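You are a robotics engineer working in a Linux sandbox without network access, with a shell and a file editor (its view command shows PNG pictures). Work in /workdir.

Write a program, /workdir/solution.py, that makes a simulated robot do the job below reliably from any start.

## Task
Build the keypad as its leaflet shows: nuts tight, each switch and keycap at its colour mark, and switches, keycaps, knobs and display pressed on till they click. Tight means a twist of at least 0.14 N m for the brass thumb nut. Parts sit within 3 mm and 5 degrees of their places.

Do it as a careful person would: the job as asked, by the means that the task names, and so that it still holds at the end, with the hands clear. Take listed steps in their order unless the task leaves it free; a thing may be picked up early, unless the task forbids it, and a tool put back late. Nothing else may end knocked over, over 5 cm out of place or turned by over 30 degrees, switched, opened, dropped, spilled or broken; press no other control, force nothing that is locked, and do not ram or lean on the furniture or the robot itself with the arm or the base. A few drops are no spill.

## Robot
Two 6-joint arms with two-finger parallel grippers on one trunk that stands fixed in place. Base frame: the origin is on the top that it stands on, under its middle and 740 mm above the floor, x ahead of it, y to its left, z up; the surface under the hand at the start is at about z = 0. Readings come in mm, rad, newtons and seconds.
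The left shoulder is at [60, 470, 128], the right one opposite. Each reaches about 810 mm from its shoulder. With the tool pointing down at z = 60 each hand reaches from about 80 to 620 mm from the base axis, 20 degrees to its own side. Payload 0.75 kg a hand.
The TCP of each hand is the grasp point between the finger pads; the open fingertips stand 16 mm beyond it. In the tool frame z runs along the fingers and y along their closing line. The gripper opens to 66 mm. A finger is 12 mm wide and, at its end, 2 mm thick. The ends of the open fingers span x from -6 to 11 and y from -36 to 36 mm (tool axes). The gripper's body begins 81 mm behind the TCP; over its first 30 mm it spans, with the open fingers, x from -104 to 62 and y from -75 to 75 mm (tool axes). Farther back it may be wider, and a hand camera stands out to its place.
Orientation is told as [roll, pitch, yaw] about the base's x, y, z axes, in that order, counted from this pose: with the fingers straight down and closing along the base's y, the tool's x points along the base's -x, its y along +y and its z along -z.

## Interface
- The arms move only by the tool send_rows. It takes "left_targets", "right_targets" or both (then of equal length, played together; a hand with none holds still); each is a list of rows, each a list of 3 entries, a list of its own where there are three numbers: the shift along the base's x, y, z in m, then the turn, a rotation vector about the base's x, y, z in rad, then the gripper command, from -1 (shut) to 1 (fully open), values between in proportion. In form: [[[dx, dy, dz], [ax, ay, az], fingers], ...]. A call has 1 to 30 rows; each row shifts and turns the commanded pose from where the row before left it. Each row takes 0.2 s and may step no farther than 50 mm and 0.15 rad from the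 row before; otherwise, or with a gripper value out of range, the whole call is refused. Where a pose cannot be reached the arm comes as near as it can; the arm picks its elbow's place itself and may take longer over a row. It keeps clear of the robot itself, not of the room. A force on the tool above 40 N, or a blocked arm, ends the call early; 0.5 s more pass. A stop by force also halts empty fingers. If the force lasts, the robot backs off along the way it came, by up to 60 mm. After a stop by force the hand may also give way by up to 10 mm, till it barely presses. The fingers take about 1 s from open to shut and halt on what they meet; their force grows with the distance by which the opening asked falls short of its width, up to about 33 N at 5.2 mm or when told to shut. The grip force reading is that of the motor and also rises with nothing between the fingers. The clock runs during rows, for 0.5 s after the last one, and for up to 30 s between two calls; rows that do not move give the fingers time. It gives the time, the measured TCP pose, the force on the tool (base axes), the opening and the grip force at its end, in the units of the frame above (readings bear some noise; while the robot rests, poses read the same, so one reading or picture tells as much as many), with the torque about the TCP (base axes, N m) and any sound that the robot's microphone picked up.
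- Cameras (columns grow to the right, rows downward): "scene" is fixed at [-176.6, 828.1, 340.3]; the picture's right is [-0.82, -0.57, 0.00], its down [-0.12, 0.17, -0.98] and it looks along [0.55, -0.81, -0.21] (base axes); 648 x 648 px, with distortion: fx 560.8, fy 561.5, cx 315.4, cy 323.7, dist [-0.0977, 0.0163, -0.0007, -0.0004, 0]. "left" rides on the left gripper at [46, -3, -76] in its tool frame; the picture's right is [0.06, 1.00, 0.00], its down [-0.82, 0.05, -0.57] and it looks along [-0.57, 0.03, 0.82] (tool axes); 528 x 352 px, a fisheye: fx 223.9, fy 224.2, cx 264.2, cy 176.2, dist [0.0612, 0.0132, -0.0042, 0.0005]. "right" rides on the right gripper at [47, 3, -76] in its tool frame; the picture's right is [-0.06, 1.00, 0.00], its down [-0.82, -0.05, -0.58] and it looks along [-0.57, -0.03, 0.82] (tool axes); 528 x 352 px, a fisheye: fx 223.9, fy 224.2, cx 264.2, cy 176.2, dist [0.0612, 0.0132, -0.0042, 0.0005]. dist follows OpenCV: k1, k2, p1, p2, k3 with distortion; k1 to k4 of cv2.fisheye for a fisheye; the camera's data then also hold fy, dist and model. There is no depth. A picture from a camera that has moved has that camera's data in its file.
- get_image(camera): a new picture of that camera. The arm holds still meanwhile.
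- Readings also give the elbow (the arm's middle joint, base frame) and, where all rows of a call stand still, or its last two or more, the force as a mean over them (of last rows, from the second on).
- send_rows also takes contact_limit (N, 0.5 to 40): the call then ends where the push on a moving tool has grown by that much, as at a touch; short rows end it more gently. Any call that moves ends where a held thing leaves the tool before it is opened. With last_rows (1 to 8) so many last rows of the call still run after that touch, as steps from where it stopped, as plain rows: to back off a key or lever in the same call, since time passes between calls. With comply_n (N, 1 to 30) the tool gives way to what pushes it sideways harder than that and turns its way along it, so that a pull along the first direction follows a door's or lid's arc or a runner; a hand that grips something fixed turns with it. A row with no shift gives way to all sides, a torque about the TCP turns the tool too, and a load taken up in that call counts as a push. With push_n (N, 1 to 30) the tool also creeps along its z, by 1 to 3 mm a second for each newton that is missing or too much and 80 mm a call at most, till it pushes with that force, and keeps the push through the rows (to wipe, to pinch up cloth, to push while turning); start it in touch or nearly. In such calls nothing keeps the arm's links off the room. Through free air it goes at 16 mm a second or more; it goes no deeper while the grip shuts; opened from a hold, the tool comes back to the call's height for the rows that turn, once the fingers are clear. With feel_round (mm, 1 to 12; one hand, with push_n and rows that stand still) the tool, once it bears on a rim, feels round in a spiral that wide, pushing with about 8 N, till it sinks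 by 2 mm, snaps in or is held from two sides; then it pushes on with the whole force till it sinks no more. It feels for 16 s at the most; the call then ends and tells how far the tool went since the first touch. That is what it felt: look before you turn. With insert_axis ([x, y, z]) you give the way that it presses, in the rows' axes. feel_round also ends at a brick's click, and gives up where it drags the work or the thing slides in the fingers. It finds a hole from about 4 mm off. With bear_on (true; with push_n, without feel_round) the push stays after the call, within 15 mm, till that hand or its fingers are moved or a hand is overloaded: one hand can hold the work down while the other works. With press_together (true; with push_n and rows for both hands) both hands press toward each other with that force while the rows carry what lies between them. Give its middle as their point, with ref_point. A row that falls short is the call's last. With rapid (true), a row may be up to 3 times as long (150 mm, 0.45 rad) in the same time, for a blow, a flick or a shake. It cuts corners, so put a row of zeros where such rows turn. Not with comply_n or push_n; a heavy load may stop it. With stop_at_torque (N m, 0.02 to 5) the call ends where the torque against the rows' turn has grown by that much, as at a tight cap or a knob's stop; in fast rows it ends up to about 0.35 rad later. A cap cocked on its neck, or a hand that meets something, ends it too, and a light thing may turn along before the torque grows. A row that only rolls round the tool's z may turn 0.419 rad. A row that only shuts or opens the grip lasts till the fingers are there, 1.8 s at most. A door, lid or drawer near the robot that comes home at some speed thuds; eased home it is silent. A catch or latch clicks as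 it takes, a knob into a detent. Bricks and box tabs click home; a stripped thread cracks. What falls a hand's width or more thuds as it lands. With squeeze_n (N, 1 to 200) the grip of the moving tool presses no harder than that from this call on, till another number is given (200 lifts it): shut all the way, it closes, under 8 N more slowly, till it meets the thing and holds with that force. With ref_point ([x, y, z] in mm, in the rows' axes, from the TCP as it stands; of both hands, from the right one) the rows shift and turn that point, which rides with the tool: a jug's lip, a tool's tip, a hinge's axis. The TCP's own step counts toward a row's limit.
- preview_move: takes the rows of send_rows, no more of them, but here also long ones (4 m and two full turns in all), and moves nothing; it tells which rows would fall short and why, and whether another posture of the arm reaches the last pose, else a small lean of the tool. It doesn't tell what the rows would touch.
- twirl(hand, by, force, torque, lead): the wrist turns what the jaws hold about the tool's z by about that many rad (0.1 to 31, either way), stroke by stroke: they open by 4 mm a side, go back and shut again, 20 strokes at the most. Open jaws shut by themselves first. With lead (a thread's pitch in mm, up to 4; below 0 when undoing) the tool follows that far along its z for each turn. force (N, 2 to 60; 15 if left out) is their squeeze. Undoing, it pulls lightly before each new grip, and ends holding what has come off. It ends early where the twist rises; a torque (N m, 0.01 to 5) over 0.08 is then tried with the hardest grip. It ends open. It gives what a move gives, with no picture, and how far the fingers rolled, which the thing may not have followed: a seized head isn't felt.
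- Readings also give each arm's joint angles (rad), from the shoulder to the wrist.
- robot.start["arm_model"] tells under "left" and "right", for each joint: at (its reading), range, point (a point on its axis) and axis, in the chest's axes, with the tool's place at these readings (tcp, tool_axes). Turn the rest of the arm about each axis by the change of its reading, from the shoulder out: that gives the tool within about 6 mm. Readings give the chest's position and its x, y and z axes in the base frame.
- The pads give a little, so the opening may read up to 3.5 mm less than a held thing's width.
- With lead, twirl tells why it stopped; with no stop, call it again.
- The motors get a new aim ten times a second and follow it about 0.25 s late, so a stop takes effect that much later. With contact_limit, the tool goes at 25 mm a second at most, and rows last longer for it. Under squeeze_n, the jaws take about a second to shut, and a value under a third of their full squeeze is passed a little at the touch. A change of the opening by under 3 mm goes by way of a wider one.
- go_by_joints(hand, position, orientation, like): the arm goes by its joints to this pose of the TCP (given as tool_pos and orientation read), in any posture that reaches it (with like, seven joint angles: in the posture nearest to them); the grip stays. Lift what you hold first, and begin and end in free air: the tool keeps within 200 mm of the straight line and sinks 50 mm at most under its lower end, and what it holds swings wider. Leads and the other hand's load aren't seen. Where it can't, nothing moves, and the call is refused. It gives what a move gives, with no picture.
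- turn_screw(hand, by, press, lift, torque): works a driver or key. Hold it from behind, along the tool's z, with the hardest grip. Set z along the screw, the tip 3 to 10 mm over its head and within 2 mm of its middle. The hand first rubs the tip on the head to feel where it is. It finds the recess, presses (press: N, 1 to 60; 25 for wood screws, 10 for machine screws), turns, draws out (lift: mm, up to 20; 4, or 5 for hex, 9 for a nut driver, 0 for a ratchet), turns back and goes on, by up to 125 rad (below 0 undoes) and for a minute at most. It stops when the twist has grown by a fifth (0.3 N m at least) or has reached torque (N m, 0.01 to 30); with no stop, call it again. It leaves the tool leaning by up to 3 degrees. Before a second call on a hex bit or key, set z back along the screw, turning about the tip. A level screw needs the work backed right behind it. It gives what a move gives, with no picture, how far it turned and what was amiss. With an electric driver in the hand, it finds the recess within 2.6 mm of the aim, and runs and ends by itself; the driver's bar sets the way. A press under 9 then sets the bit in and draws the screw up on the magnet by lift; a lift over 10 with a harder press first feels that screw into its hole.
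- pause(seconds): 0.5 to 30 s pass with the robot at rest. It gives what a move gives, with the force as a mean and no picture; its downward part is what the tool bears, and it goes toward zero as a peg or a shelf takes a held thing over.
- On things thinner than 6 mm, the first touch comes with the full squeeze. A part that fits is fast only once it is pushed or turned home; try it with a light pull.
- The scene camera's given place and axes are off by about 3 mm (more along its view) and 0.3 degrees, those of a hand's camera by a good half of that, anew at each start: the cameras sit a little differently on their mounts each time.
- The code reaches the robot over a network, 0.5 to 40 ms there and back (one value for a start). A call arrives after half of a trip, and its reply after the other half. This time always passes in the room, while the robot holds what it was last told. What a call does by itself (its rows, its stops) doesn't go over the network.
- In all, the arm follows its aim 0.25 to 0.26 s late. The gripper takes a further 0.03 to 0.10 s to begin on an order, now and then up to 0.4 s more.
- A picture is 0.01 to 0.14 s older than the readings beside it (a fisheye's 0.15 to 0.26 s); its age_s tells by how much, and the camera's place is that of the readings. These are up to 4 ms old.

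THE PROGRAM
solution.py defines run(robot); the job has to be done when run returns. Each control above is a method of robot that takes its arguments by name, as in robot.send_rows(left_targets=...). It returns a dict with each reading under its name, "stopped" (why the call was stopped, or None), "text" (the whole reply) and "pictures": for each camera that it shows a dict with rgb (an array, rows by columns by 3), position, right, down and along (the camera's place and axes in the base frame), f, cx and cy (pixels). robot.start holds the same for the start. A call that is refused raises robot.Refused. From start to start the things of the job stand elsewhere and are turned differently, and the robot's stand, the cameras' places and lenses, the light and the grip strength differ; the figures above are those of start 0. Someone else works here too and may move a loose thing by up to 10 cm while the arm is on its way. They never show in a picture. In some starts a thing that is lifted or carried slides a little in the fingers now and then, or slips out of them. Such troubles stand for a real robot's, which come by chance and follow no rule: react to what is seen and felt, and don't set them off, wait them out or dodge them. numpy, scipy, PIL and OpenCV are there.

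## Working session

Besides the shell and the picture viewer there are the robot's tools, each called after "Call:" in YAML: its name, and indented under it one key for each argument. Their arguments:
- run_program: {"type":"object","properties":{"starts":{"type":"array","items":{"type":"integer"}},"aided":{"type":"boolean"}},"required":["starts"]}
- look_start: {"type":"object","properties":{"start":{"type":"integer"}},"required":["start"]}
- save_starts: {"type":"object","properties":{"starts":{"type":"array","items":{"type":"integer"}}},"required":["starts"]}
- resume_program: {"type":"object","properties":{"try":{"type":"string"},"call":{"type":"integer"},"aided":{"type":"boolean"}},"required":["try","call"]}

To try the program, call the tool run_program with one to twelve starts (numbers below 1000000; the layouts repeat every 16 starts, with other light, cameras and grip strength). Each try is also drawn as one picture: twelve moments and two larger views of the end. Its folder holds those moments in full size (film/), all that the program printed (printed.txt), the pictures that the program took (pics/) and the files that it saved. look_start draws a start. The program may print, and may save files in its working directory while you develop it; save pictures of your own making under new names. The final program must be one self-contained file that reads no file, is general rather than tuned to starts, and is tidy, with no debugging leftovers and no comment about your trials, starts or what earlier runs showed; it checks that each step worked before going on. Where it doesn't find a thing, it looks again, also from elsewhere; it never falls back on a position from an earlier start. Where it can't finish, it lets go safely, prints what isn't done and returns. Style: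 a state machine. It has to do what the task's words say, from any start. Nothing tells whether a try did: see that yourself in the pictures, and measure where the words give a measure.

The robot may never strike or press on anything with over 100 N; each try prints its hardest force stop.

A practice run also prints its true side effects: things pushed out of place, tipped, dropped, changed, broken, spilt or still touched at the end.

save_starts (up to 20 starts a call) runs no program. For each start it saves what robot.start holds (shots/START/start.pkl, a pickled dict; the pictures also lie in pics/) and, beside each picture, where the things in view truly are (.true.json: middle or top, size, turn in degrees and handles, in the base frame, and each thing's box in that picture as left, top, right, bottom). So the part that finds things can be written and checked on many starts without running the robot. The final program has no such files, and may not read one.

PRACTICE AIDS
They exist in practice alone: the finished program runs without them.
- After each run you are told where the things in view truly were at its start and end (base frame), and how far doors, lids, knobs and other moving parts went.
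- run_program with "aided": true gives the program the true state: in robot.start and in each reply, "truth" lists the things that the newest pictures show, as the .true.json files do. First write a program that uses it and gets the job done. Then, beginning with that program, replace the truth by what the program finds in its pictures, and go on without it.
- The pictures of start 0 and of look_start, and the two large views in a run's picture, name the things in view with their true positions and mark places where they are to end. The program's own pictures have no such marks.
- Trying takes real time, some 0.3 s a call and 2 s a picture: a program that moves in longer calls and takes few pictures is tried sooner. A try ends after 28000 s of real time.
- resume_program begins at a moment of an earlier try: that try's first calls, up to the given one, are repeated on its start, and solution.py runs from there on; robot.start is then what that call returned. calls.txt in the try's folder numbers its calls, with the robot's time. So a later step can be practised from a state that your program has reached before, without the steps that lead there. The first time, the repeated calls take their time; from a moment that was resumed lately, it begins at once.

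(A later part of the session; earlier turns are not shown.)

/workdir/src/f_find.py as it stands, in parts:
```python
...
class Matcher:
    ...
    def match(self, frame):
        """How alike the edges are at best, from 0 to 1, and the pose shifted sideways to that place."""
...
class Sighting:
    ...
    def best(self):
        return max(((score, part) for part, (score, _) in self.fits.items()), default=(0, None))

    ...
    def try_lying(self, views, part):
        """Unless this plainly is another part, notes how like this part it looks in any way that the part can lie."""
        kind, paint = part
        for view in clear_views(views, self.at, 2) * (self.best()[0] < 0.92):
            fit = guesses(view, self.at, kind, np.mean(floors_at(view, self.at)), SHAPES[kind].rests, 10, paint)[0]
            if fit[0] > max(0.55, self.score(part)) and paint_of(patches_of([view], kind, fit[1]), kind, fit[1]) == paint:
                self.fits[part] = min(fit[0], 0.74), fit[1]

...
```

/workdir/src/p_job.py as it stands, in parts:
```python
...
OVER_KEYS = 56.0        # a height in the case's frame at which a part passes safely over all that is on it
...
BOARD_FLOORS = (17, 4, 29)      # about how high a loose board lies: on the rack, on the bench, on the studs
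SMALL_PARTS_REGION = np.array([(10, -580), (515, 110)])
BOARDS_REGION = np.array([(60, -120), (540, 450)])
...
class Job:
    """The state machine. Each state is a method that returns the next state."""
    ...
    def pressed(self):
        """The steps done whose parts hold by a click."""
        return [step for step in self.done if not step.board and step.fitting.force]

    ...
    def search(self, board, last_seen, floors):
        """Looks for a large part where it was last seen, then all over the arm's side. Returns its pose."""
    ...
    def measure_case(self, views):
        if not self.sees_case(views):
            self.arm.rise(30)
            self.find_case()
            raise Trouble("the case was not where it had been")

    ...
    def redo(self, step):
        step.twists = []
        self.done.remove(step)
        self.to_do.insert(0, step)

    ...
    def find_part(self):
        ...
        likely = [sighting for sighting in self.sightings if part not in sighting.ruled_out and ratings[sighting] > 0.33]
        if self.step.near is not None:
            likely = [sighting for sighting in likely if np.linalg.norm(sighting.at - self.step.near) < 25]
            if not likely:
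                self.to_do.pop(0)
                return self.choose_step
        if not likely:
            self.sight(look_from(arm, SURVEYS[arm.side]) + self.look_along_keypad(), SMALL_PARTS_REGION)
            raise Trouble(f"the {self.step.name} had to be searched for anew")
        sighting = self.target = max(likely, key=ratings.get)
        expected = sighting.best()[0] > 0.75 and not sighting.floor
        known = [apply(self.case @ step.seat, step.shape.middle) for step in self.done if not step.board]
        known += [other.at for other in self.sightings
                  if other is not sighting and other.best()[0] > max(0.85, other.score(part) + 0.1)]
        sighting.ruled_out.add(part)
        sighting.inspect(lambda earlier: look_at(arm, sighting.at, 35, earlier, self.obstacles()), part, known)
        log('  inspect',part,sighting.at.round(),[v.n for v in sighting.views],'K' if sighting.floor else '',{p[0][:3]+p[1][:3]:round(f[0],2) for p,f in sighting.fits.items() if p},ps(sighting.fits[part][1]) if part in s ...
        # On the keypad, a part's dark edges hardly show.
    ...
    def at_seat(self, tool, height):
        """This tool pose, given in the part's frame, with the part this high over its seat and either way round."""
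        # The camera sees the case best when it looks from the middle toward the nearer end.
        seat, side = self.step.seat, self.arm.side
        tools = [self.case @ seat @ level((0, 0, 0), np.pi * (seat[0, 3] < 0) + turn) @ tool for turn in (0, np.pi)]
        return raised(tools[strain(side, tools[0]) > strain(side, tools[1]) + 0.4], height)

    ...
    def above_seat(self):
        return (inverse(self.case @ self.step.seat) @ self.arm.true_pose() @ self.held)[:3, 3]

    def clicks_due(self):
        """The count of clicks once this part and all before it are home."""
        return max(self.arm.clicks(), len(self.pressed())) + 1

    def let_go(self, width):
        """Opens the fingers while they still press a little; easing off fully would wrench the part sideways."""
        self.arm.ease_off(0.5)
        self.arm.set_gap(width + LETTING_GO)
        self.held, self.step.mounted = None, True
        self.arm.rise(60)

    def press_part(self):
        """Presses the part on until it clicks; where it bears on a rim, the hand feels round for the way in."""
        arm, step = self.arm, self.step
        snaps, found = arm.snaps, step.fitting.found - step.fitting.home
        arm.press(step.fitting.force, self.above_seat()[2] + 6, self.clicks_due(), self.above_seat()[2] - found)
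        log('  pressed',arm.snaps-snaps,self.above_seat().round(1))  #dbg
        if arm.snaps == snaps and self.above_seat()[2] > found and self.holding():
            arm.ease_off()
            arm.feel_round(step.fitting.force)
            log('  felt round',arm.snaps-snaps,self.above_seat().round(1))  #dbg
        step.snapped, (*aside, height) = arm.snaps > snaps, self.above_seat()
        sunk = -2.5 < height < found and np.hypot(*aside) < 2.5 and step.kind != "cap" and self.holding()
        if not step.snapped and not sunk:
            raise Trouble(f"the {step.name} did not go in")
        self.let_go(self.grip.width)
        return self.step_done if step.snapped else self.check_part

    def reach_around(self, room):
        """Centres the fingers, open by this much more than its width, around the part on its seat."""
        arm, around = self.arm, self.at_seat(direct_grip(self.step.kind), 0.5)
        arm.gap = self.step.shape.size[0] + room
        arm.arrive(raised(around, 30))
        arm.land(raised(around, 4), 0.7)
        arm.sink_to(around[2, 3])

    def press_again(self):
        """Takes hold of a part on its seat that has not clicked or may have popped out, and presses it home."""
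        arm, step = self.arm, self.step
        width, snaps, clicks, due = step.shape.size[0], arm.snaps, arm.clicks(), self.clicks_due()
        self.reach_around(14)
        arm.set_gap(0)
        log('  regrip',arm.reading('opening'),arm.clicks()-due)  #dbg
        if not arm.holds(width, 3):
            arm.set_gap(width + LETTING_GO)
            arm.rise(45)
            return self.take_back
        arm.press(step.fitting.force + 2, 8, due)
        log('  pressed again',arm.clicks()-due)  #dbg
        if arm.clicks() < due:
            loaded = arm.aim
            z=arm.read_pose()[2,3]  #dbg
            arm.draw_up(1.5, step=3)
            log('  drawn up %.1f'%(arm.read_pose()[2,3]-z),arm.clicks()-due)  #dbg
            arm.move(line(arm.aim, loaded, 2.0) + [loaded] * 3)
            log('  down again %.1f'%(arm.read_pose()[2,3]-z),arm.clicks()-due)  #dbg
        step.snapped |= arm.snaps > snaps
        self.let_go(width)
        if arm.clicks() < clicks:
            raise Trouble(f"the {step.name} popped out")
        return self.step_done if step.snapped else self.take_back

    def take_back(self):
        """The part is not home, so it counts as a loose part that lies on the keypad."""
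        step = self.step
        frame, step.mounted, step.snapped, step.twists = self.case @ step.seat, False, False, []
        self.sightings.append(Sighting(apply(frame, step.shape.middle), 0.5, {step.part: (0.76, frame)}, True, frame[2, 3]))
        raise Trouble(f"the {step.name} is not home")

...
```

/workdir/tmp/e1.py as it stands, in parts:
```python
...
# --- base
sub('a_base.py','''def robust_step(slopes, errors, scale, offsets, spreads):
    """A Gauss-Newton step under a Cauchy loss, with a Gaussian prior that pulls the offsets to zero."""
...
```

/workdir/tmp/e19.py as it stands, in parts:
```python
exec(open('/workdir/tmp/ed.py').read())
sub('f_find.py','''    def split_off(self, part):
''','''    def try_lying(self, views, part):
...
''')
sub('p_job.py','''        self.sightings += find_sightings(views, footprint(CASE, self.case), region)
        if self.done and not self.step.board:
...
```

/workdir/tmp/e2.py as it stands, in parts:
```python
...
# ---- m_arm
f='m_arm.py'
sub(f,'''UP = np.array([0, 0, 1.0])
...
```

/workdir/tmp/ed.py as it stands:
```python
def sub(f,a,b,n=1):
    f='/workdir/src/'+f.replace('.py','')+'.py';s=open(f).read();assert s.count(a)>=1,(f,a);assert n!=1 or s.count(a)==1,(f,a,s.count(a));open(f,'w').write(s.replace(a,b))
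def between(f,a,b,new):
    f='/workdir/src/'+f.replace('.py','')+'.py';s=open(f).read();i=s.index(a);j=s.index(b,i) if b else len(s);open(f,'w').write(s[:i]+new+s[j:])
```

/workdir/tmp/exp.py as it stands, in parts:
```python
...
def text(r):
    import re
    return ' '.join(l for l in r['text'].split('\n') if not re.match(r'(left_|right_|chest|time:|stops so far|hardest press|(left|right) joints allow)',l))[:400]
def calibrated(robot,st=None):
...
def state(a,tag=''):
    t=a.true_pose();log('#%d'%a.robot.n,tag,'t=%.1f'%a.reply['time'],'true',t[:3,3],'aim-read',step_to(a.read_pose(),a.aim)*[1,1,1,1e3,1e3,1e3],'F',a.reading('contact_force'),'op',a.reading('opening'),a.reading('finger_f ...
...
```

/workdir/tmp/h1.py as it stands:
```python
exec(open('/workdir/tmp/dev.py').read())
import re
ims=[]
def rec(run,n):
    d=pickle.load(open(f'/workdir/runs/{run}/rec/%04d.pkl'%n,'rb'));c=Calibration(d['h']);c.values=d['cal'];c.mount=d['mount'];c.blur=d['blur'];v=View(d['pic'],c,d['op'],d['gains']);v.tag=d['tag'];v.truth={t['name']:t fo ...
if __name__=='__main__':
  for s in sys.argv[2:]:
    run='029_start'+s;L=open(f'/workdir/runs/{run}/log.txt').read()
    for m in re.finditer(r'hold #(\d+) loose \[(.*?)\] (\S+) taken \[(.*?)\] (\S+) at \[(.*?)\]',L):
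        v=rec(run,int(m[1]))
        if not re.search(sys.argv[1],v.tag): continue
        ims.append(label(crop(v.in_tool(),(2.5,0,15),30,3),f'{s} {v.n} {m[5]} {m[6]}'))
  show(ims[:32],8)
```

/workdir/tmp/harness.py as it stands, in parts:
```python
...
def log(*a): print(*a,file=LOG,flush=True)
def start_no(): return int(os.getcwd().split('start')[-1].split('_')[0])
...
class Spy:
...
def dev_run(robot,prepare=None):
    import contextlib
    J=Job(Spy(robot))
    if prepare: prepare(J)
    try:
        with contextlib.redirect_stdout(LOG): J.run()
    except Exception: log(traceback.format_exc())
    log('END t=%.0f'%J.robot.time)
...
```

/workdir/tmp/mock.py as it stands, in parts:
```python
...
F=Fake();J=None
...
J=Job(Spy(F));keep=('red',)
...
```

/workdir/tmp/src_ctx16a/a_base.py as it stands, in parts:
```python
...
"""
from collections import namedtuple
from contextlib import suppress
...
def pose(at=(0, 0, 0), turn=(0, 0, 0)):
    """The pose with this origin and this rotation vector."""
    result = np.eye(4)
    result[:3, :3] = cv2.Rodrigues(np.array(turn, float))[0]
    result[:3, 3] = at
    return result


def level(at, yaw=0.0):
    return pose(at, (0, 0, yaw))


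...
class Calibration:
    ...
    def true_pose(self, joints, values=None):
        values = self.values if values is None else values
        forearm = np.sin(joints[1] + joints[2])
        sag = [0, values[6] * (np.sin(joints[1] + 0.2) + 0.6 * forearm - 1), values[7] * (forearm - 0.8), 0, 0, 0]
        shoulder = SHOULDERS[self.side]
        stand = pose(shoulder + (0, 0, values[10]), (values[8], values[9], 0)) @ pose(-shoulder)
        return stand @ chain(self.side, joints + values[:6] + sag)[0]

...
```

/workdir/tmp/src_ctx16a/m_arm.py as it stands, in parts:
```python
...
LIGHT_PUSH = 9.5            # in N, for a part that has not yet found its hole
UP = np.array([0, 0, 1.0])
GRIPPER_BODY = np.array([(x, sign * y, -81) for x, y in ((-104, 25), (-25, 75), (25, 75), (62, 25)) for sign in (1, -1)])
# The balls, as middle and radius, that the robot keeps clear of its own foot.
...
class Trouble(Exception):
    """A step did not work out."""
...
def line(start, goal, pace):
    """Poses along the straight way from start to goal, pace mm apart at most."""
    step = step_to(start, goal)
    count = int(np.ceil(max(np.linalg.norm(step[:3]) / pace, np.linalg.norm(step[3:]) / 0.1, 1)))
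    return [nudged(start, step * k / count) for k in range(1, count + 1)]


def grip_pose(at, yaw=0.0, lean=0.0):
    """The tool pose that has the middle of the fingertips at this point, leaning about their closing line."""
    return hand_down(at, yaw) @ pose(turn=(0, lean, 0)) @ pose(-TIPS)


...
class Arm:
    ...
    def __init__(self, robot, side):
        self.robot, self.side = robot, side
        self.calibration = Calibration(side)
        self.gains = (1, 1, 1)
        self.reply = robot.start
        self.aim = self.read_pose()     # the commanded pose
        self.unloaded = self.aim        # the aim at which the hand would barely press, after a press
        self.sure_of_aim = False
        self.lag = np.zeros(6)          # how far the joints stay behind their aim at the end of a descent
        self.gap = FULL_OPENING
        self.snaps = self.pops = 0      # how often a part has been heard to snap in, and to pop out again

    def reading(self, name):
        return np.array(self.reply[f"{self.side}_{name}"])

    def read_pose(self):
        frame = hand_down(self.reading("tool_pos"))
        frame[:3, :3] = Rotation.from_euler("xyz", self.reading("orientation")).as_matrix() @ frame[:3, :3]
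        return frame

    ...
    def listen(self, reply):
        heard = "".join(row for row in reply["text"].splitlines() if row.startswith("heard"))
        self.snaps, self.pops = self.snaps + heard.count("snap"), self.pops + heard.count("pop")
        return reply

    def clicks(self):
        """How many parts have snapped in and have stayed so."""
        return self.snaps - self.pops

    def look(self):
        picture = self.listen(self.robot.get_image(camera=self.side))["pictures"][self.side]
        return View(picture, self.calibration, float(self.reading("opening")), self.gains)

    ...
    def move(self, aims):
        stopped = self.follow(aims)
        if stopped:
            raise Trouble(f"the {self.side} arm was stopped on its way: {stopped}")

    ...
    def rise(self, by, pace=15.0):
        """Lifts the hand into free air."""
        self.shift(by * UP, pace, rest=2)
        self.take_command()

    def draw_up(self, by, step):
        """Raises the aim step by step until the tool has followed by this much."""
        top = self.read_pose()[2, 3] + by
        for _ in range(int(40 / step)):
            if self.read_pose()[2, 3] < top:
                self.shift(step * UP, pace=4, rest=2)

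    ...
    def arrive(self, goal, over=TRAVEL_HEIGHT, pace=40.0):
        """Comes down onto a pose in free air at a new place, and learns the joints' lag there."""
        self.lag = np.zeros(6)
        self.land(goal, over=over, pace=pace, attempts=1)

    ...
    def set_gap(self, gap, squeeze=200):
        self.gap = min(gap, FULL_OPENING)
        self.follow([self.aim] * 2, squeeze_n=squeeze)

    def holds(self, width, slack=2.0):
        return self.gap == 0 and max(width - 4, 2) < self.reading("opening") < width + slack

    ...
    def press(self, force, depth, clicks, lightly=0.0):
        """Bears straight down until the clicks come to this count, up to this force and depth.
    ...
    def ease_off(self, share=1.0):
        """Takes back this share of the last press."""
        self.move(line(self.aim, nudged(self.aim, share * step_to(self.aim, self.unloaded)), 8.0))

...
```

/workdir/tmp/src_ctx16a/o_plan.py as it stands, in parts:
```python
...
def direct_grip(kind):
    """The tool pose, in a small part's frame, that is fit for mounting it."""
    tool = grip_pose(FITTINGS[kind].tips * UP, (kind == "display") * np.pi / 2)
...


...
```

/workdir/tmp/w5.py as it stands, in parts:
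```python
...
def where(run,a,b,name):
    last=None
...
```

```bash
cd /workdir; grep -h "PULL" runs/033_*/log.txt | cut -c1-200; for s in runs/032_*; do echo $s $(grep -c "heard: pop" $s/log.txt) $(grep -c "slipped" $s/log.txt) $(grep "slipped" $s/log.txt | sed 's/the //;s/ slipped.*//' | tr '\n' ',') $(tail -2 $s/log.txt | tr '\n' ' ' | cut -c1-150); done
```

```text
PULL white cap 200 3.5 z before [np.float64(28.0)] press (0, 0) up 4.6 (0, 1) op 16.1 16.1 down -0.5 (0, 1) end (0, 1)
PULL white cap 200 5 z before [np.float64(28.0)] press (0, 0) up 6.5 (0, 0) op 16.1 16.1 down -0.2 (0, 0) end (0, 0)
PULL blue cap 4 4.5 z before [np.float64(28.0)] press (0, 0) up 4.5 (0, 2) op 16.1 17.1 down 0.2 (2, 2) end (2, 2)
PULL blue cap 200 2 z before [np.float64(28.0)] press (0, 0) up 2.1 (0, 1) op 16.2 16.2 down -0.4 (0, 1) end (0, 1)
PULL blue cap 4 4.5 z before [np.float64(28.0)] press (0, 0) up 5.6 (0, 1) op 16.2 16.9 down 0.9 (2, 1) end (2, 2)
PULL white cap 200 3.5 z before [np.float64(28.000000000000007)] press (2, 2) up 5.3 (2, 3) op 16.4 16.5 down 0.3 (2, 3) end (2, 3)
PULL white cap 200 5 z before [np.float64(28.0)] press (0, 0) up 6.2 (0, 1) op 16.6 16.6 down 0.6 (2, 1) end (2, 1)
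PULL blue cap 4 4.5 z before [np.float64(28.0)] press (0, 0) up 5.3 (0, 2) op 16.2 17.0 down 0.2 (2, 2) end (2, 2)
runs/032_start100 3 0 not done: brass nut END t=2558
runs/032_start101 0 0 the keypad is built END t=2032
runs/032_start102 2 5 circuit board,brass nut,blue switch,blue switch,white cap, the keypad is built END t=2496
runs/032_start104 0 0 the keypad is built END t=2014
runs/032_start107 0 2 white switch,white switch, the keypad is built END t=2542
runs/032_start108 3 7 circuit board,circuit board,red switch,blue switch,blue switch,brown cap,white cap, not done: grey knob, grey knob END t=3040
runs/032_start109 2 0 not done: brass nut, brass nut END t=2779
runs/032_start126 0 5 red switch,brown switch,green switch,green switch,red cap, not done: brown switch, brown cap, green cap, yellow cap, purple display, grey knob, grey knob END t=3017
runs/032_start96 12 3 red switch,white cap,white cap, not done: a part that popped out and did not click again END t=3086
runs/032_start97 0 1 green switch, not done: green switch, green cap END t=2202
runs/032_start98 0 0 the keypad is built END t=1804
runs/032_start99 0 5 brass nut,brass nut,red switch,brown switch,blue switch, not done: brass nut, brown switch, blue switch, white switch, green switch, yellow switch, red cap, brown cap, blue cap, white cap, green cap, yellow
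```

```bash
cd /workdir; cat > tmp/e20.py <<'E'
exec(open('/workdir/tmp/ed.py').read())
sub('f_find.py','(self.best()[0] < 0.92):','(self.best()[0] < 0.92 and self.clearness > 0.15):')
sub('m_arm.py','''        self.snaps = self.pops = 0      # how often a part has been heard to snap in, and to pop out again
''','''        self.sounds = []                # SNAP or POP for each sound that a part's catch has made, in their order
''')
sub('m_arm.py','''        self.snaps, self.pops = self.snaps + heard.count("snap"), self.pops + heard.count("pop")
''','''        self.sounds += [SNAP if word == "snap" else POP for word in re.findall("snap|pop", heard)]
''')
sub('m_arm.py','return self.snaps - self.pops','return sum(self.sounds)')
sub('m_arm.py','UP = np.array([0, 0, 1.0])\n','SNAP, POP = 1, -1           # what each sound adds to the count of parts that hold by their catch\nUP = np.array([0, 0, 1.0])\n')
sub('a_base.py','from collections import','import re\nfrom collections import')
sub('p_job.py','snaps, found = arm.snaps, step','heard, found = len(arm.sounds), step')
sub('p_job.py',"log('  pressed',arm.snaps-snaps,","log('  pressed',arm.sounds[heard:],")
sub('p_job.py',"log('  felt round',arm.snaps-snaps,","log('  felt round',arm.sounds[heard:],")
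sub('p_job.py','if arm.snaps == snaps and self.above','if SNAP not in arm.sounds[heard:] and self.above')
sub('p_job.py','= arm.snaps > snaps, self.above_seat()','= SNAP in arm.sounds[heard:], self.above_seat()')
between('p_job.py','    def press_again(self):','    def take_back(self):','''    def reseat(self, rock):
        """Draws the part up a little and presses it down again, for a catch that has let go takes only then.

        The switch under a keycap takes only once the keycap has come off it, so that is rocked and held lightly."""
        arm, loaded = self.arm, self.arm.aim
        if self.step.kind == "cap":
            arm.ease_off()
            arm.move([arm.aim @ pose(TIPS, (0, rock * way, 0)) @ pose(-TIPS) for way in (1, 1, 0, -1, -1, 0, 0) if rock])
            arm.set_gap(0, 4)
            arm.draw_up(4.5, step=3)
            arm.set_gap(0)
        else:
            arm.draw_up(1.5, step=3)
        arm.move(line(arm.aim, loaded, 2.0) + [loaded] * 3)

    def press_again(self):
        """Takes hold of a part on its seat that has not clicked or may have popped out, and presses it home."""
        arm, step = self.arm, self.step
        width, heard, due = step.shape.size[0], len(arm.sounds), self.clicks_due()
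        self.reach_around(14)
        arm.set_gap(0)
        log('  regrip',arm.reading('opening'),arm.clicks()-due)  #dbg
        if not arm.holds(width, 3):
            arm.set_gap(width + LETTING_GO)
            arm.rise(45)
            return self.take_back
        arm.press(step.fitting.force + 2, 8, due)
        log('  pressed again',arm.clicks()-due)  #dbg
        all_taken = [SNAP] * (2 if step.kind == "cap" else 1)
        for rock in (0, 0.07, 0.12):
            if arm.clicks() < due and arm.sounds[heard:][-len(all_taken):] != all_taken and arm.holds(width, 3):
                z=arm.read_pose()[2,3]  #dbg
                self.reseat(rock)
                log('  reseated',rock,'%.1f'%(arm.read_pose()[2,3]-z),arm.sounds[heard:],arm.reading('opening'),arm.clicks()-due)  #dbg
        self.let_go(width)
        sounds = arm.sounds[heard:]
        step.snapped |= SNAP in sounds
        if sum(sounds) < 0 or sounds[-1:] == [POP]:
            raise Trouble(f"the {step.name} popped out")
        return self.step_done if step.snapped else self.take_back

''')
E
python3 tmp/e20.py; grep -n "snaps\|\.pops" src/*.py tmp/mock.py; cat > tmp/tb.py <<'E'
import re,sys,collections
for r in sys.argv[1:]:
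    T=collections.Counter();C=collections.Counter();N=collections.Counter();W=collections.Counter();last=None
    for l in open(f'/workdir/runs/{r}/log.txt'):
        m=re.match(r'(\w+) (.*)#(\d+) t=(\d+) cpu=(\d+) wall=(\d+)',l)
        if m:
            if last: T[last[1]]+=int(m[4])-int(last[4]);C[last[1]]+=int(m[5])-int(last[5]);N[last[1]]+=1;W[last[1]]+=int(m[6])-int(last[6])
            last=m
    print(r,' '.join(f'{k}:{N[k]}x {v}s/cpu{C[k]}/w{W[k]}' for k,v in T.most_common(12)))
E
python3 tmp/tb.py 032_start98 032_start101 032_start108 032_start126
```

```text
032_start98 pick_part:19x 417s/cpu32/w508 align_part:17x 257s/cpu10/w433 press_part:15x 197s/cpu2/w343 survey:1x 186s/cpu53/w405 run_nut_down:2x 171s/cpu1/w313 find_part:19x 111s/cpu48/w225 move_case:2x 109s/cpu9/w149 check_hold:17x 78s/cpu10/w148 set_part_down:2x 52s/cpu6/w61 lay_board:3x 51s/cpu0/w71 tighten_nut:2x 45s/cpu0/w73 take_nut_anew:2x 27s/cpu0/w23
032_start101 pick_part:18x 453s/cpu46/w605 align_part:18x 333s/cpu19/w543 survey:1x 184s/cpu53/w405 run_nut_down:3x 183s/cpu0/w343 press_part:15x 170s/cpu0/w320 tighten_nut:3x 132s/cpu0/w280 find_part:19x 112s/cpu50/w234 lay_board:3x 91s/cpu1/w136 check_hold:18x 91s/cpu11/w175 move_case:1x 66s/cpu6/w94 take_nut_anew:3x 51s/cpu0/w44 pick_board:3x 33s/cpu0/w28
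032_start108 pick_part:27x 654s/cpu51/w775 find_part:36x 498s/cpu260/w968 align_part:15x 269s/cpu12/w430 run_nut_down:2x 187s/cpu1/w384 survey:1x 180s/cpu52/w419 press_part:13x 176s/cpu0/w328 set_part_down:6x 159s/cpu21/w219 lay_board:7x 147s/cpu7/w235 recover:13x 125s/cpu0/w96 lose_part:7x 98s/cpu42/w177 find_board:7x 93s/cpu8/w129 check_hold:20x 93s/cpu6/w169
032_start126 find_part:41x 721s/cpu394/w1493 pick_part:23x 561s/cpu39/w657 align_part:14x 276s/cpu13/w410 recover:13x 235s/cpu0/w191 set_part_down:8x 207s/cpu28/w300 run_nut_down:2x 190s/cpu0/w340 survey:1x 188s/cpu57/w411 press_part:8x 117s/cpu1/w183 tighten_nut:2x 104s/cpu1/w176 lose_part:5x 75s/cpu74/w190 move_case:1x 72s/cpu4/w79 check_hold:16x 68s/cpu11/w119
```

```bash
cd /workdir; cat > tmp/sl.py <<'E'
import re,sys,glob,collections
for f in sorted(glob.glob(f'/workdir/runs/{sys.argv[1]}_start*/log.txt')):
    st=None;out=[];lastleft=None
    for l in open(f):
        m=re.match(r'(\w+) (.*)#(\d+) t=(\d+)',l)
        if m and m[1] not in('recover','lose_part'): st=m
        k=re.search(r'#(\d+) .*row (\d+).*held thing left',l)
        if k: lastleft=k
        if 'slipped' in l: out.append(f"{st[2].strip()}@{st[1]}"+(f"+{int(lastleft[1])-int(st[3])}r{lastleft[2]}" if lastleft else '?')+f"(t{st[4]})");lastleft=None
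    if out: print(f.split('/')[-2],'; '.join(out))
E
python3 tmp/sl.py 029; python3 tmp/sl.py 032; python3 tmp/sl.py 030;python3 tmp/sl.py 031; sed -n 95,112p src/a_base.py; grep -n "BENCH" src/*.py | head -3
```

```text
029_start48 blue switch@check_hold+1r5(t1300); brown cap@align_part+3r5(t2169); brown cap@set_part_down+1r1(t2381)
029_start51 brass nut@set_part_down+1r1(t1116); brown switch@check_hold+1r16(t1562); blue cap@set_part_down+1r8(t2595); green cap@set_part_down+1r17(t2901)
029_start52 blue switch@check_hold+1r3(t1185); brown cap@check_hold+1r16(t1620); yellow cap@check_hold+1r6(t2202)
029_start53 blue switch@check_hold+1r11(t1012); yellow switch@check_hold+0r3(t1306); white cap@set_part_down+1r23(t1978)
029_start56 red switch@align_part+10r4(t973); blue cap@align_part+5r5(t1928)
029_start57 blue switch@align_part+1r13(t1071); white switch@check_hold+1r6(t1327); white switch@check_hold+1r22(t1376)
029_start59 white cap@align_part+9r9(t2322)
029_start60 blue switch@check_hold+1r6(t992); white switch@check_hold+1r15(t1851)
029_start61 switch plate@lay_board+1r3(t378); brown cap@check_hold+1r1(t1415)
029_start62 circuit board@lay_board+4r4(t370); circuit board@lay_board+4r5(t535); circuit board@lay_board+4r3(t633)
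032_start102 circuit board@lay_board+3r10(t327); brass nut@check_hold+1r8(t615); blue switch@check_hold+1r16(t1169); blue switch@check_hold+1r18(t1223); white cap@align_part+1r5(t1915)
032_start107 white switch@pick_part+-232r5(t1470); white switch@check_hold+1r5(t1531)
032_start108 circuit board@lay_board+1r9(t278); circuit board@lay_board+1r7(t381); red switch@check_hold+1r20(t1066); blue switch@check_hold+1r12(t1650); blue switch@pick_part?(t1788); brown cap@check_hold+1r20(t2475); white cap@check_hold+1r12(t2712)
032_start126 red switch@align_part+5r4(t922); brown switch@align_part+10r4(t1298); green switch@check_hold+1r18(t2274); green switch@check_hold+1r10(t2324); red cap@align_part+6r9(t2637)
032_start96 red switch@check_hold+1r3(t1003); white cap@check_hold+1r9(t1663); white cap@align_part+3r13(t1839)
032_start97 green switch@pick_part+14r3(t1095)
032_start99 brass nut@check_hold+1r9(t634); brass nut@set_part_down+1r9(t1189); red switch@align_part+1r6(t1447); brown switch@align_part+3r10(t1720); blue switch@align_part+7r13(t2609)
031_start65 green switch@set_part_down+0r3(t229)
    return -np.linalg.solve(weighted @ slopes + np.diag(prior), weighted @ errors + prior * offsets)


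# ---------------------------------------------------------------- arm geometry

SHOULDERS = {"left": np.array([60.0, 470.0, 128.0]), "right": np.array([60.0, -470.0, 128.0])}
FEET = [((0, 0), 65), ((60, -470), 100), ((60, 470), 100)]      # of the robot's pole and arms, as middle and radius
LINKS = [((0, 0, 0), 2), ((0, 0, 0), 1), ((59.55, 0, 300), 1), ((0, 0, 300), 2), ((0, 0, 0), 1), ((0, 0, 0), 2)]
WRIST_TO_TCP = 199.8
MOUNTS = {"left": pose((46.5, -2.8, -76.48), np.radians([-28.10, -26.45, 83.61])),
          "right": pose((46.42, 2.8, -76.28), np.radians([-26.89, -28.56, 90.22]))}


def beside_feet(points):
    """How far points lie from the robot's feet, seen from above."""
    return np.min([np.linalg.norm(points[..., :2] - middle, axis=-1) - radius for middle, radius in FEET], axis=0)


src/c_align.py:8:BENCH = np.array([(10, -580), (525, 450)])
src/c_align.py:18:    return np.all((points[..., :2] > BENCH[0]) & (points[..., :2] < BENCH[1]), axis=-1)
src/d_boards.py:192:def search_board(views, board, floor, region=BENCH):
```

```bash
cd /workdir; for s in runs/033_*; do echo "== $s"; grep -E "^(FELL|GOT|GIVEUP|INJECT)" $s/log.txt | sed 's/ sightings.*//;s/\.0//g' | tr '\n' ';' | cut -c1-700; echo; done
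```

```text
== runs/033_start131

== runs/033_start132
FELL brown switch [([-43, 21, 18], 144)];GOT brown switch failures 1 95 s  ;FELL brown switch [([-348, -70, -2], 96)];INJECT;GOT brown switch failures 3 634 s injected ;

== runs/033_start133

== runs/033_start134
FELL purple display [];GOT purple display failures 1 91 s  ;FELL purple display [];GOT purple display failures 1 94 s  ;

== runs/033_start135

== runs/033_start136
FELL brown switch [([-34, -3, 24], 0)];GOT brown switch failures 1 95 s  direct;FELL brown switch [([-15, 13, 19], 0)];GOT brown switch failures 1 90 s  direct;FELL brown switch [([-28, -15, 21], 0)];GOT brown switch failures 1 92 s  ;FELL white switch [([32, -11, 24], 0)];GOT white switch failures 1 87 s  direct;FELL white switch [([29, -24, 24], 0)];GOT white switch failures 1 101 s  direct;FELL white switch [([10, -15, 21], 0)];GOT white switch failures 1 91 s  direct;

== runs/033_start137

== runs/033_start138
FELL brass nut [([-76, -14, 27], 0)];GOT brass nut failures 1 74 s  direct;FELL brass nut [([-76, -14, 28], 0)];GOT brass nut failures 1 81 s  direct;FELL brass nut [([-102, -12, 18], 0)];GOT brass nut failures 1 74 s  direct;FELL grey knob [];GOT grey knob failures 1 72 s  direct;FELL grey knob [];

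== runs/033_start139

== runs/033_start140
FELL brown switch [([36, -117, 5], 144)];INJECT;GOT brown switch failures 3 515 s injected ;FELL brown switch [([2, 75, 6], 75)];GOT brown switch failures 1 100 s  ;FELL brown switch [([-29, -14, 22], 111)];GOT brown switch failures 1 110 s  ;

== runs/033_start141
FELL brown cap [([-11, -67, 3], 180)];GOT brown cap failures 1 83 s  ;FELL brown cap [([-70, 16, 17], 176)];GOT brown cap failures 1 97 s  ;

== runs/033_start142
FELL brown cap [([-36, 20, 22], 111)];INJECT;GOT brown cap failures 3 166 s injected ;FELL brown cap [([-10, -50, 3], 180)];GOT brown cap failures 1 77 s  ;FELL brown cap [([61, 49, 3], 180)];GOT brown cap failures 1 85 s  ;FELL blue cap [([-16, 59, 3], 180)];GOT blue cap failures 1 79 s  ;
```

```bash
cd /workdir; grep -n "slipped" runs/032_start97/log.txt; n=$(grep -n "slipped" runs/032_start97/log.txt | cut -d: -f1); sed -n "$((n-22)),$((n+3))p" runs/032_start97/log.txt | cut -c1-170; python3 - <<'E'
import sys
sys.argv=['x']
exec(open('/workdir/tmp/w5.py').read())
where('032_start97',0,2000,'green key switch');where('033_start137',400,2000,'white key switch');where('033_start132',400,2000,'brown key switch')
E
```

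```text
347:the green switch slipped out of the fingers
find_part green switch #566 t=1086 cpu=104 wall=1762
  #567 preview_move  | right hand would fall short: row 19, 20 (row 19: the arm would meet the robot's body; short by 11.0 mm and 0.0 rad; no clear posture reaches the la
  #568 preview_move  | right hand would fall short: row 18, 19 (row 18: the arm would meet the robot's body; short by 14.0 mm and 0.0 rad; no clear posture reaches the la
  #569 preview_move  | every row is in reach
  inspect ('switch', 'green') [ 104. -355.    8.] [572] {'swigre': 0.87, 'capgre': 0.77} [ 104.1 -354.6    0. ] [ 0.   0.  45.7]
pick_part green switch #572 t=1095 cpu=105 wall=1775
  #573 preview_move  | right hand would fall short: row 16, 17 (row 16: the arm would meet the robot's body; short by 31.0 mm and 0.0 rad; another posture of the arm reac
  #574 preview_move  | right hand would fall short: row 16, 17 (row 16: the arm would meet the robot's body; short by 36.0 mm and 0.0 rad; no clear posture reaches the la
  #575 preview_move  | every row is in reach
  grip cost 3.27 direct False gap 39.0 [ 106.1 -343.1   20.6] [-0. 30. 80.]
  pre #578 [ 104.7 -354.7    0. ] [ 0.  0. 46.] 1.04
    land 0 [-0.2 -0.4  1.   0.2 -0.2  0.3]
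  pre #580 [ 104.7 -354.5    0. ] [ 0.   0.  46.3] 0.98
    land 0 [ 0.9  0.3 -0.1 -0.2  0.1 -0.1]
    land 1 [-0.  -0.8  0.2  0.2 -0.1 -0.1]
  shut 13.5 off [ 0.59  0.5  -0.59 -0.   -0.   -0.01]
  #586 send_rows  | stopped in row 3 (right hand): the held thing left the tool; the commanded pose is now the measured one
TROUBLE the green switch is no longer in the hand 
trouble in pick_part: the green switch is no longer in the hand
recover green switch #586 t=1119 cpu=106 wall=1804
  #587 send_rows  | right hand out of reach, approached as far as the arm can: row 1 (row 1: the arm would meet the robot's body; short by 7.0 mm and 0.0 rad)
lose_part green switch #587 t=1120 cpu=106 wall=1805
the green switch slipped out of the fingers
  #589 preview_move  | every row is in reach
  #592 preview_move  | every row is in reach
  #593 send_rows  | the right upper arm leant on something, up to 29 N stopped in row 26 (right hand): the arm was blocked (upper arm on something outside); the commanded
032_start97 3 green key switch [99.0, -360.0, 7.0] 0 45.0
032_start97 591 green key switch [96.0, -377.0, 7.0] 0 79.0
033_start137 412 white key switch [219.0, -271.0, 15.0] 0 -134.0
033_start137 467 white key switch [291.0, -84.0, 50.0] 1 -27.0
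033_start137 469 white key switch [300.0, 14.0, 67.0] 1 -26.0
033_start137 471 white key switch [328.0, 5.0, 46.0] 1 -26.0
033_start137 480 white key switch [-5.0, 22.0, 7.0] 0 164.0
033_start132 401 brown key switch [315.0, 23.0, 28.0] 144 161.0
033_start132 429 brown key switch [17.0, 133.0, 8.0] 96 87.0
033_start132 669 brown key switch [272.0, -216.0, 50.0] 55 -58.0
```

```bash
cd /workdir; cat > tmp/e21.py <<'E'
exec(open('/workdir/tmp/ed.py').read())
sub('p_job.py','''            raise Trouble(f"the {self.step.name} had to be searched for anew")
''','''            self.step.failures += 2
            raise Trouble(f"the {self.step.name} had to be searched for anew")
''')
sub('p_job.py','SMALL_PARTS_REGION = np.array([(10, -580), (515, 110)])','SMALL_PARTS_REGION = np.array([(10, -580), (515, 140)])')
E
python3 tmp/e21.py; cat tmp/mock.py; cat > tmp/wrap_a.py <<'E'
exec(open('/workdir/tmp/harness.py').read())
CAP=3050
def experiment(J):
    S={s.name:s for s in J.to_do}
    drops={S[n]:1 for n in ('yellow switch','white cap','green cap','yellow cap')}
    choose,pick,lose=Job.choose_step,Job.pick_part,Job.lose_part;state=dict(natural=0,told=False)
    def choose_step(J):
        if J.robot.time>CAP: J.left_undone+=J.to_do;J.to_do=[];return J.finish
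        if J.to_do and J.step.failures>11: log('GIVEUP',J.step.name);J.left_undone.append(J.to_do.pop(0))
        after=choose(J)
        if after==J.finish:
            log('JOB' if not state['told'] else 'HEALED','t=%.0f'%J.robot.time,'undone',[s.name for s in J.left_undone],'deficit',len(J.pressed())-J.right.clicks());state['told']=True
            if J.robot.time<2750 and len(J.pressed())==J.right.clicks() and any(s.name.endswith('cap') for s in J.done): return pull_test
        return after
    def pull_test():
        st=random.choice([s for s in J.done if s.name.endswith('cap')]);J.redo(st);arm=J.arm;h=len(arm.sounds);J.robot.tag='press test'
        try:
            arm.gap=40;arm.go(J.at_seat(grip_pose((0,0,0))@pose((-15,0,0)),48));J.measure_case([arm.look()])
            J.reach_around(14);arm.set_gap(0);arm.press(12,8,99);loaded=arm.aim
            arm.draw_up(2,step=3);arm.move(line(arm.aim,loaded,2.0)+[loaded]*3);J.let_go(st.shape.size[0])
            log('PULL',st.name,arm.sounds[h:],'t=%.0f'%J.robot.time)
        except Trouble as e: log('PULL trouble',e);arm.set_gap(40);arm.rise(50)
        J.done.append(J.to_do.pop(0));st.failures=0;return J.choose_step
    def drop_it():
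        arm,st=J.arm,J.step;drops[st]-=1;f=st.fitting;J.robot.tag='drop_it '+st.name;state['natural']-=1
        high=J.at_seat(direct_grip(st.kind),OVER_KEYS-f.home)
        if random.random()<.5:
            u=random.uniform(.1,.8);t=arm.true_pose();t[:3,3]=u*high[:3,3]+(1-u)*t[:3,3];t[2,3]=100;arm.go(t)
        else: arm.arrive(high@pose((-random.uniform(0,30),random.uniform(-12,12),0)))
        log('DROP',st.name,arm.true_pose()[:3,3].round());arm.set_gap(J.grip.width+random.uniform(4,9))
        raise Trouble('let fall')
    def pick_part(J):
        st=J.step;after=pick(J)
        return drop_it if drops.get(st,0)>0 and J.grip.direct and state['natural']<=0 and J.robot.time+65*len(J.to_do)<2400 else after
    def lose_part(J):
        state['natural']+=1;return lose(J)
    Job.choose_step,Job.pick_part,Job.lose_part=choose_step,pick_part,lose_part
def run(robot):
    random.seed(start_no())
    dev_run(robot,experiment)
E
cp tmp/wrap_a.py solution.py
```

```text
# smoke test of the state machine with a kinematic fake robot; perception runs but its results are overridden
import os,sys;D='/tmp/mock_start'+(sys.argv[1:]+['1'])[0];os.makedirs(D,exist_ok=True);os.chdir(D)
import sys;exec(open('/workdir/tmp/wrap_drop.py' if len(sys.argv)>2 else '/workdir/tmp/harness.py').read())
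import random;random.seed(int(sys.argv[1]) if len(sys.argv)>1 else 0)
REC=[pickle.load(open(f,'rb')) for f in sorted(glob.glob('/workdir/runs/027_start13/rec/*.pkl'))[:28]]
class Fake:
    class Refused(Exception): pass
    def __init__(s):
        s.p={'left':hand_down((395,471,212)),'right':hand_down((327,-300,220))};s.g={'left':66,'right':66};s.t=0;s.k=0;s.f=0;s.start=s.rep()
    def rep(s,text='',stopped=None):
        r=dict(time=s.t,text=text,stopped=stopped)
        for h,P in s.p.items():
            r.update({h+'_tool_pos':P[:3,3],h+'_orientation':Rotation.from_matrix((P@hand_down((0,0,0)))[:3,:3]).as_euler('xyz'),h+'_opening':s.g[h],h+'_finger_force':0,h+'_contact_force':[0,0,s.f],h+'_torque':[0,0,random.choice([0,.05,.3])],h+'_joint angles':[0]*7})
        return r
    def send_rows(s,left_targets=None,right_targets=None,**k):
        h='left' if left_targets else 'right';R=left_targets or right_targets;assert len(R)<=30;stopped=None;text=''
        for d,a,g in R:
            assert np.linalg.norm(d)<=.0501,d;assert np.linalg.norm(a)<=.42,a
            s.p[h]=nudged(s.p[h],np.r_[np.array(d)*1000,a]);s.g[h]=(g+1)*33;s.t+=.2
        s.t+=.5;st=J.robot.tag.split()[0] if J.robot.tag else ''
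        if s.g[h]==0 and J.to_do: s.g[h]=4.2 if st=='move_case' else 19 if 'nut' in J.robot.tag else (J.grip.width-1 if J.step.board else J.step.shape.size[0 if J.step.kind=='display' else 1]-1) if J.grip else 0
        if st.startswith("press") and random.random()<.1: text="heard: snap"
        if st.startswith("align") and random.random()<.02: text="heard: pop"
        if k.get('stop_at_torque') and random.random()<.3 or k.get('feel_round'): stopped='x'
        if J.held is not None and random.random()<.04: stopped='the held thing left the tool';s.g[h]=0
        return s.rep(text,stopped)
    def go_by_joints(s,hand,position,orientation,like):
        P=hand_down(position);P[:3,:3]=Rotation.from_euler('xyz',orientation).as_matrix()@P[:3,:3];s.p[hand]=P;return s.rep()
    def preview_move(s,**k): return dict(text='every row is in reach')
    def get_image(s,camera):
        if s.k<28: p=REC[s.k]['pic']
        else:
            C=s.p[camera]@MOUNTS[camera];p=dict(REC[20]['pic'],position=C[:3,3],right=C[:3,0],down=C[:3,1],along=C[:3,2])
        s.k+=1;return dict(text='',pictures={camera:p})
def _look(a):
    v=View(a.listen(a.robot.get_image(camera=a.side))['pictures'][a.side],a.calibration,66.,a.gains);v.n=a.robot.n;return v
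Arm.look=_look
F=Fake();J=None
def late(): return F.k>28
_fo=follow_outlines
def follow_outlines(v,b,f,sp,r=(3,)):
    if not late(): return _fo(v,b,f,sp,r)
    _fo(v,b,f,sp,(2,));return f,np.array([.9,.9 if random.random()>.1 else .1])
_sb=search_board
search_board=lambda v,b,fl,reg: _sb(v,b,fl,reg) if not late() else (1,J.boards.get(b,J.case))
_fs=fit_shape
def fit_shape(p,part,f,sp,m=(1,),prior=None):
    if not late(): return _fs(p,part,f,sp,m)
    _fs(p,part,f,sp,(0,));return f
_m=Matcher.match
Matcher.match=lambda s,f:_m(s,f) if not late() else (.9 if random.random()>.1 else .2,f)
_insp=Sighting.inspect
def insp(s,look,part,m):
    old=s.fits;_insp(s,look,part,m);s.take({part:(.9,old[part][1] if part in old else level(np.r_[s.at[:2],8]))})
Sighting.inspect=insp
_fd=Arm.feel_down
Arm.feel_down=lambda s,d,ease=1:_fd(s,d*.55) or True
_st=find_strays;CALLS=[0]
def find_strays(*a):
    CALLS[0]+=1;return _st(*a) if CALLS[0]<2 else []
_find=find_sightings
find_sightings=lambda v,fp,reg:_find(v,fp,reg) if not late() else [Sighting(np.array([300,-200,14.]),.5,{J.step.part:(.9,level((300,-200,8)))})]
J=Job(Spy(F));keep=('red',)
if len(sys.argv)>2: J.robot.truth={'keypad case':dict(centre=[300,0,20],yaw=0),'brown key switch':dict(centre=[300,0,30],tilt=90)};experiment(J,sys.argv[2])
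else: J.to_do=[s for s in J.to_do if s.board or s.kind in('nut','knob','display') or s.part[1] in keep]
J.run();log('END',F.t)
```

```bash
cd /workdir; sed -i "s#wrap_drop.py' if#wrap_a.py' if#; s#^if len(sys.argv)>2: J.robot.truth=.*#if len(sys.argv)>2: experiment(J);J.to_do=[s for s in J.to_do if s.board or s.part[1] in ('white','yellow')];CAP=1500#" tmp/mock.py; (timeout 280 python3 tmp/mock.py 1 > /tmp/m1.out 2>&1 &) ; timeout 280 python3 tmp/mock.py 2 A > /tmp/m2.out 2>&1; for i in 1 2; do echo "== $i"; grep -c . /tmp/mock_start$i/log.txt; grep -A12 Traceback /tmp/mock_start$i/log.txt | head -40; grep -E "^(DONE|JOB|HEALED|PULL|DROP|END)|reseated" /tmp/mock_start$i/log.txt | tail -22 | cut -c1-100; tail -2 /tmp/m$i.out; done
```

```text
== 1
433
DONE circuit board failures 2
DONE damper failures 0
DONE switch plate failures 2
DONE brass nut failures 0
DONE brass nut failures 0
DONE red switch failures 13
DONE red cap failures 0
DONE purple display failures 0
== 2
392
DONE circuit board failures 0
DONE damper failures 4
DONE switch plate failures 0
DONE white switch failures 0
DROP yellow switch [ 220. -159.  100.]
DONE yellow switch failures 4
DONE white cap failures 11
DONE yellow cap failures 2
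JOB t=927 undone [] deficit -2
END 932.9000000000582
trouble in press_part: the yellow cap did not go in
the keypad is built
```

```bash
cd /workdir; python3 - <<'E' 2>&1 | tail -20
import sys
sys.argv=['x','5','A']
src=open('/workdir/tmp/mock.py').read().split('J=Job(Spy(F))')[0].replace('random.random()<.1: text="heard: snap"','random.random()<.01: text="heard: snap"')
exec(src)
J=Job(Spy(F));J.arm=J.right;J.case=level((300,-40,10));J.to_do=J.to_do[11:];J.step.snapped=True
print(J.press_again().__name__,F.t)
print(open('log.txt').read())
E
tail -3 /tmp/mock_start1/log.txt; pkill -f mock.py; cp tmp/wrap_a.py solution.py; cp -r src tmp/src_ctx16b
df -h /workdir | tail -1
```

```text
take_back 16.399999999999984
press_again red cap #0 t=0 cpu=1 wall=0
    land 0 [ 0.  0.  0. -0.  0. -0.]
  regrip 0 -1

DONE grey knob failures 1
finish  #739 t=1162 cpu=93 wall=92
END 1171.900000000098
/dev/vda        252G  8.5G   73G  11% /
```

```bash
cd /workdir; python3 - <<'E' 2>&1 | tail -20
import sys
sys.argv=['x','5','A']
src=open('/workdir/tmp/mock.py').read().split('J=Job(Spy(F))')[0].replace('random.random()<.1: text="heard: snap"','random.random()<.01: text="heard: snap"')
exec(src)
J=Job(Spy(F));J.arm=J.right;J.case=level((300,-40,10));J.to_do=J.to_do[11:];J.step.snapped=True;J.grip=1
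print(J.press_again().__name__,F.t)
print(open('log.txt').read())
E
```

```text
step_done 36.399999999999984
press_again red cap #0 t=0 cpu=1 wall=0
    land 0 [ 0.  0.  0. -0.  0. -0.]
  regrip 16.4 -1
    press lightly 0.0 2.5/0 5.0/0 7.5/0 10.0/0
  pressed again -1
  reseated 0 0.0 [] 16.4 -1
  #20 send_rows  | heard: snap
  reseated 0.07 0.0 [1] 16.4 0
```

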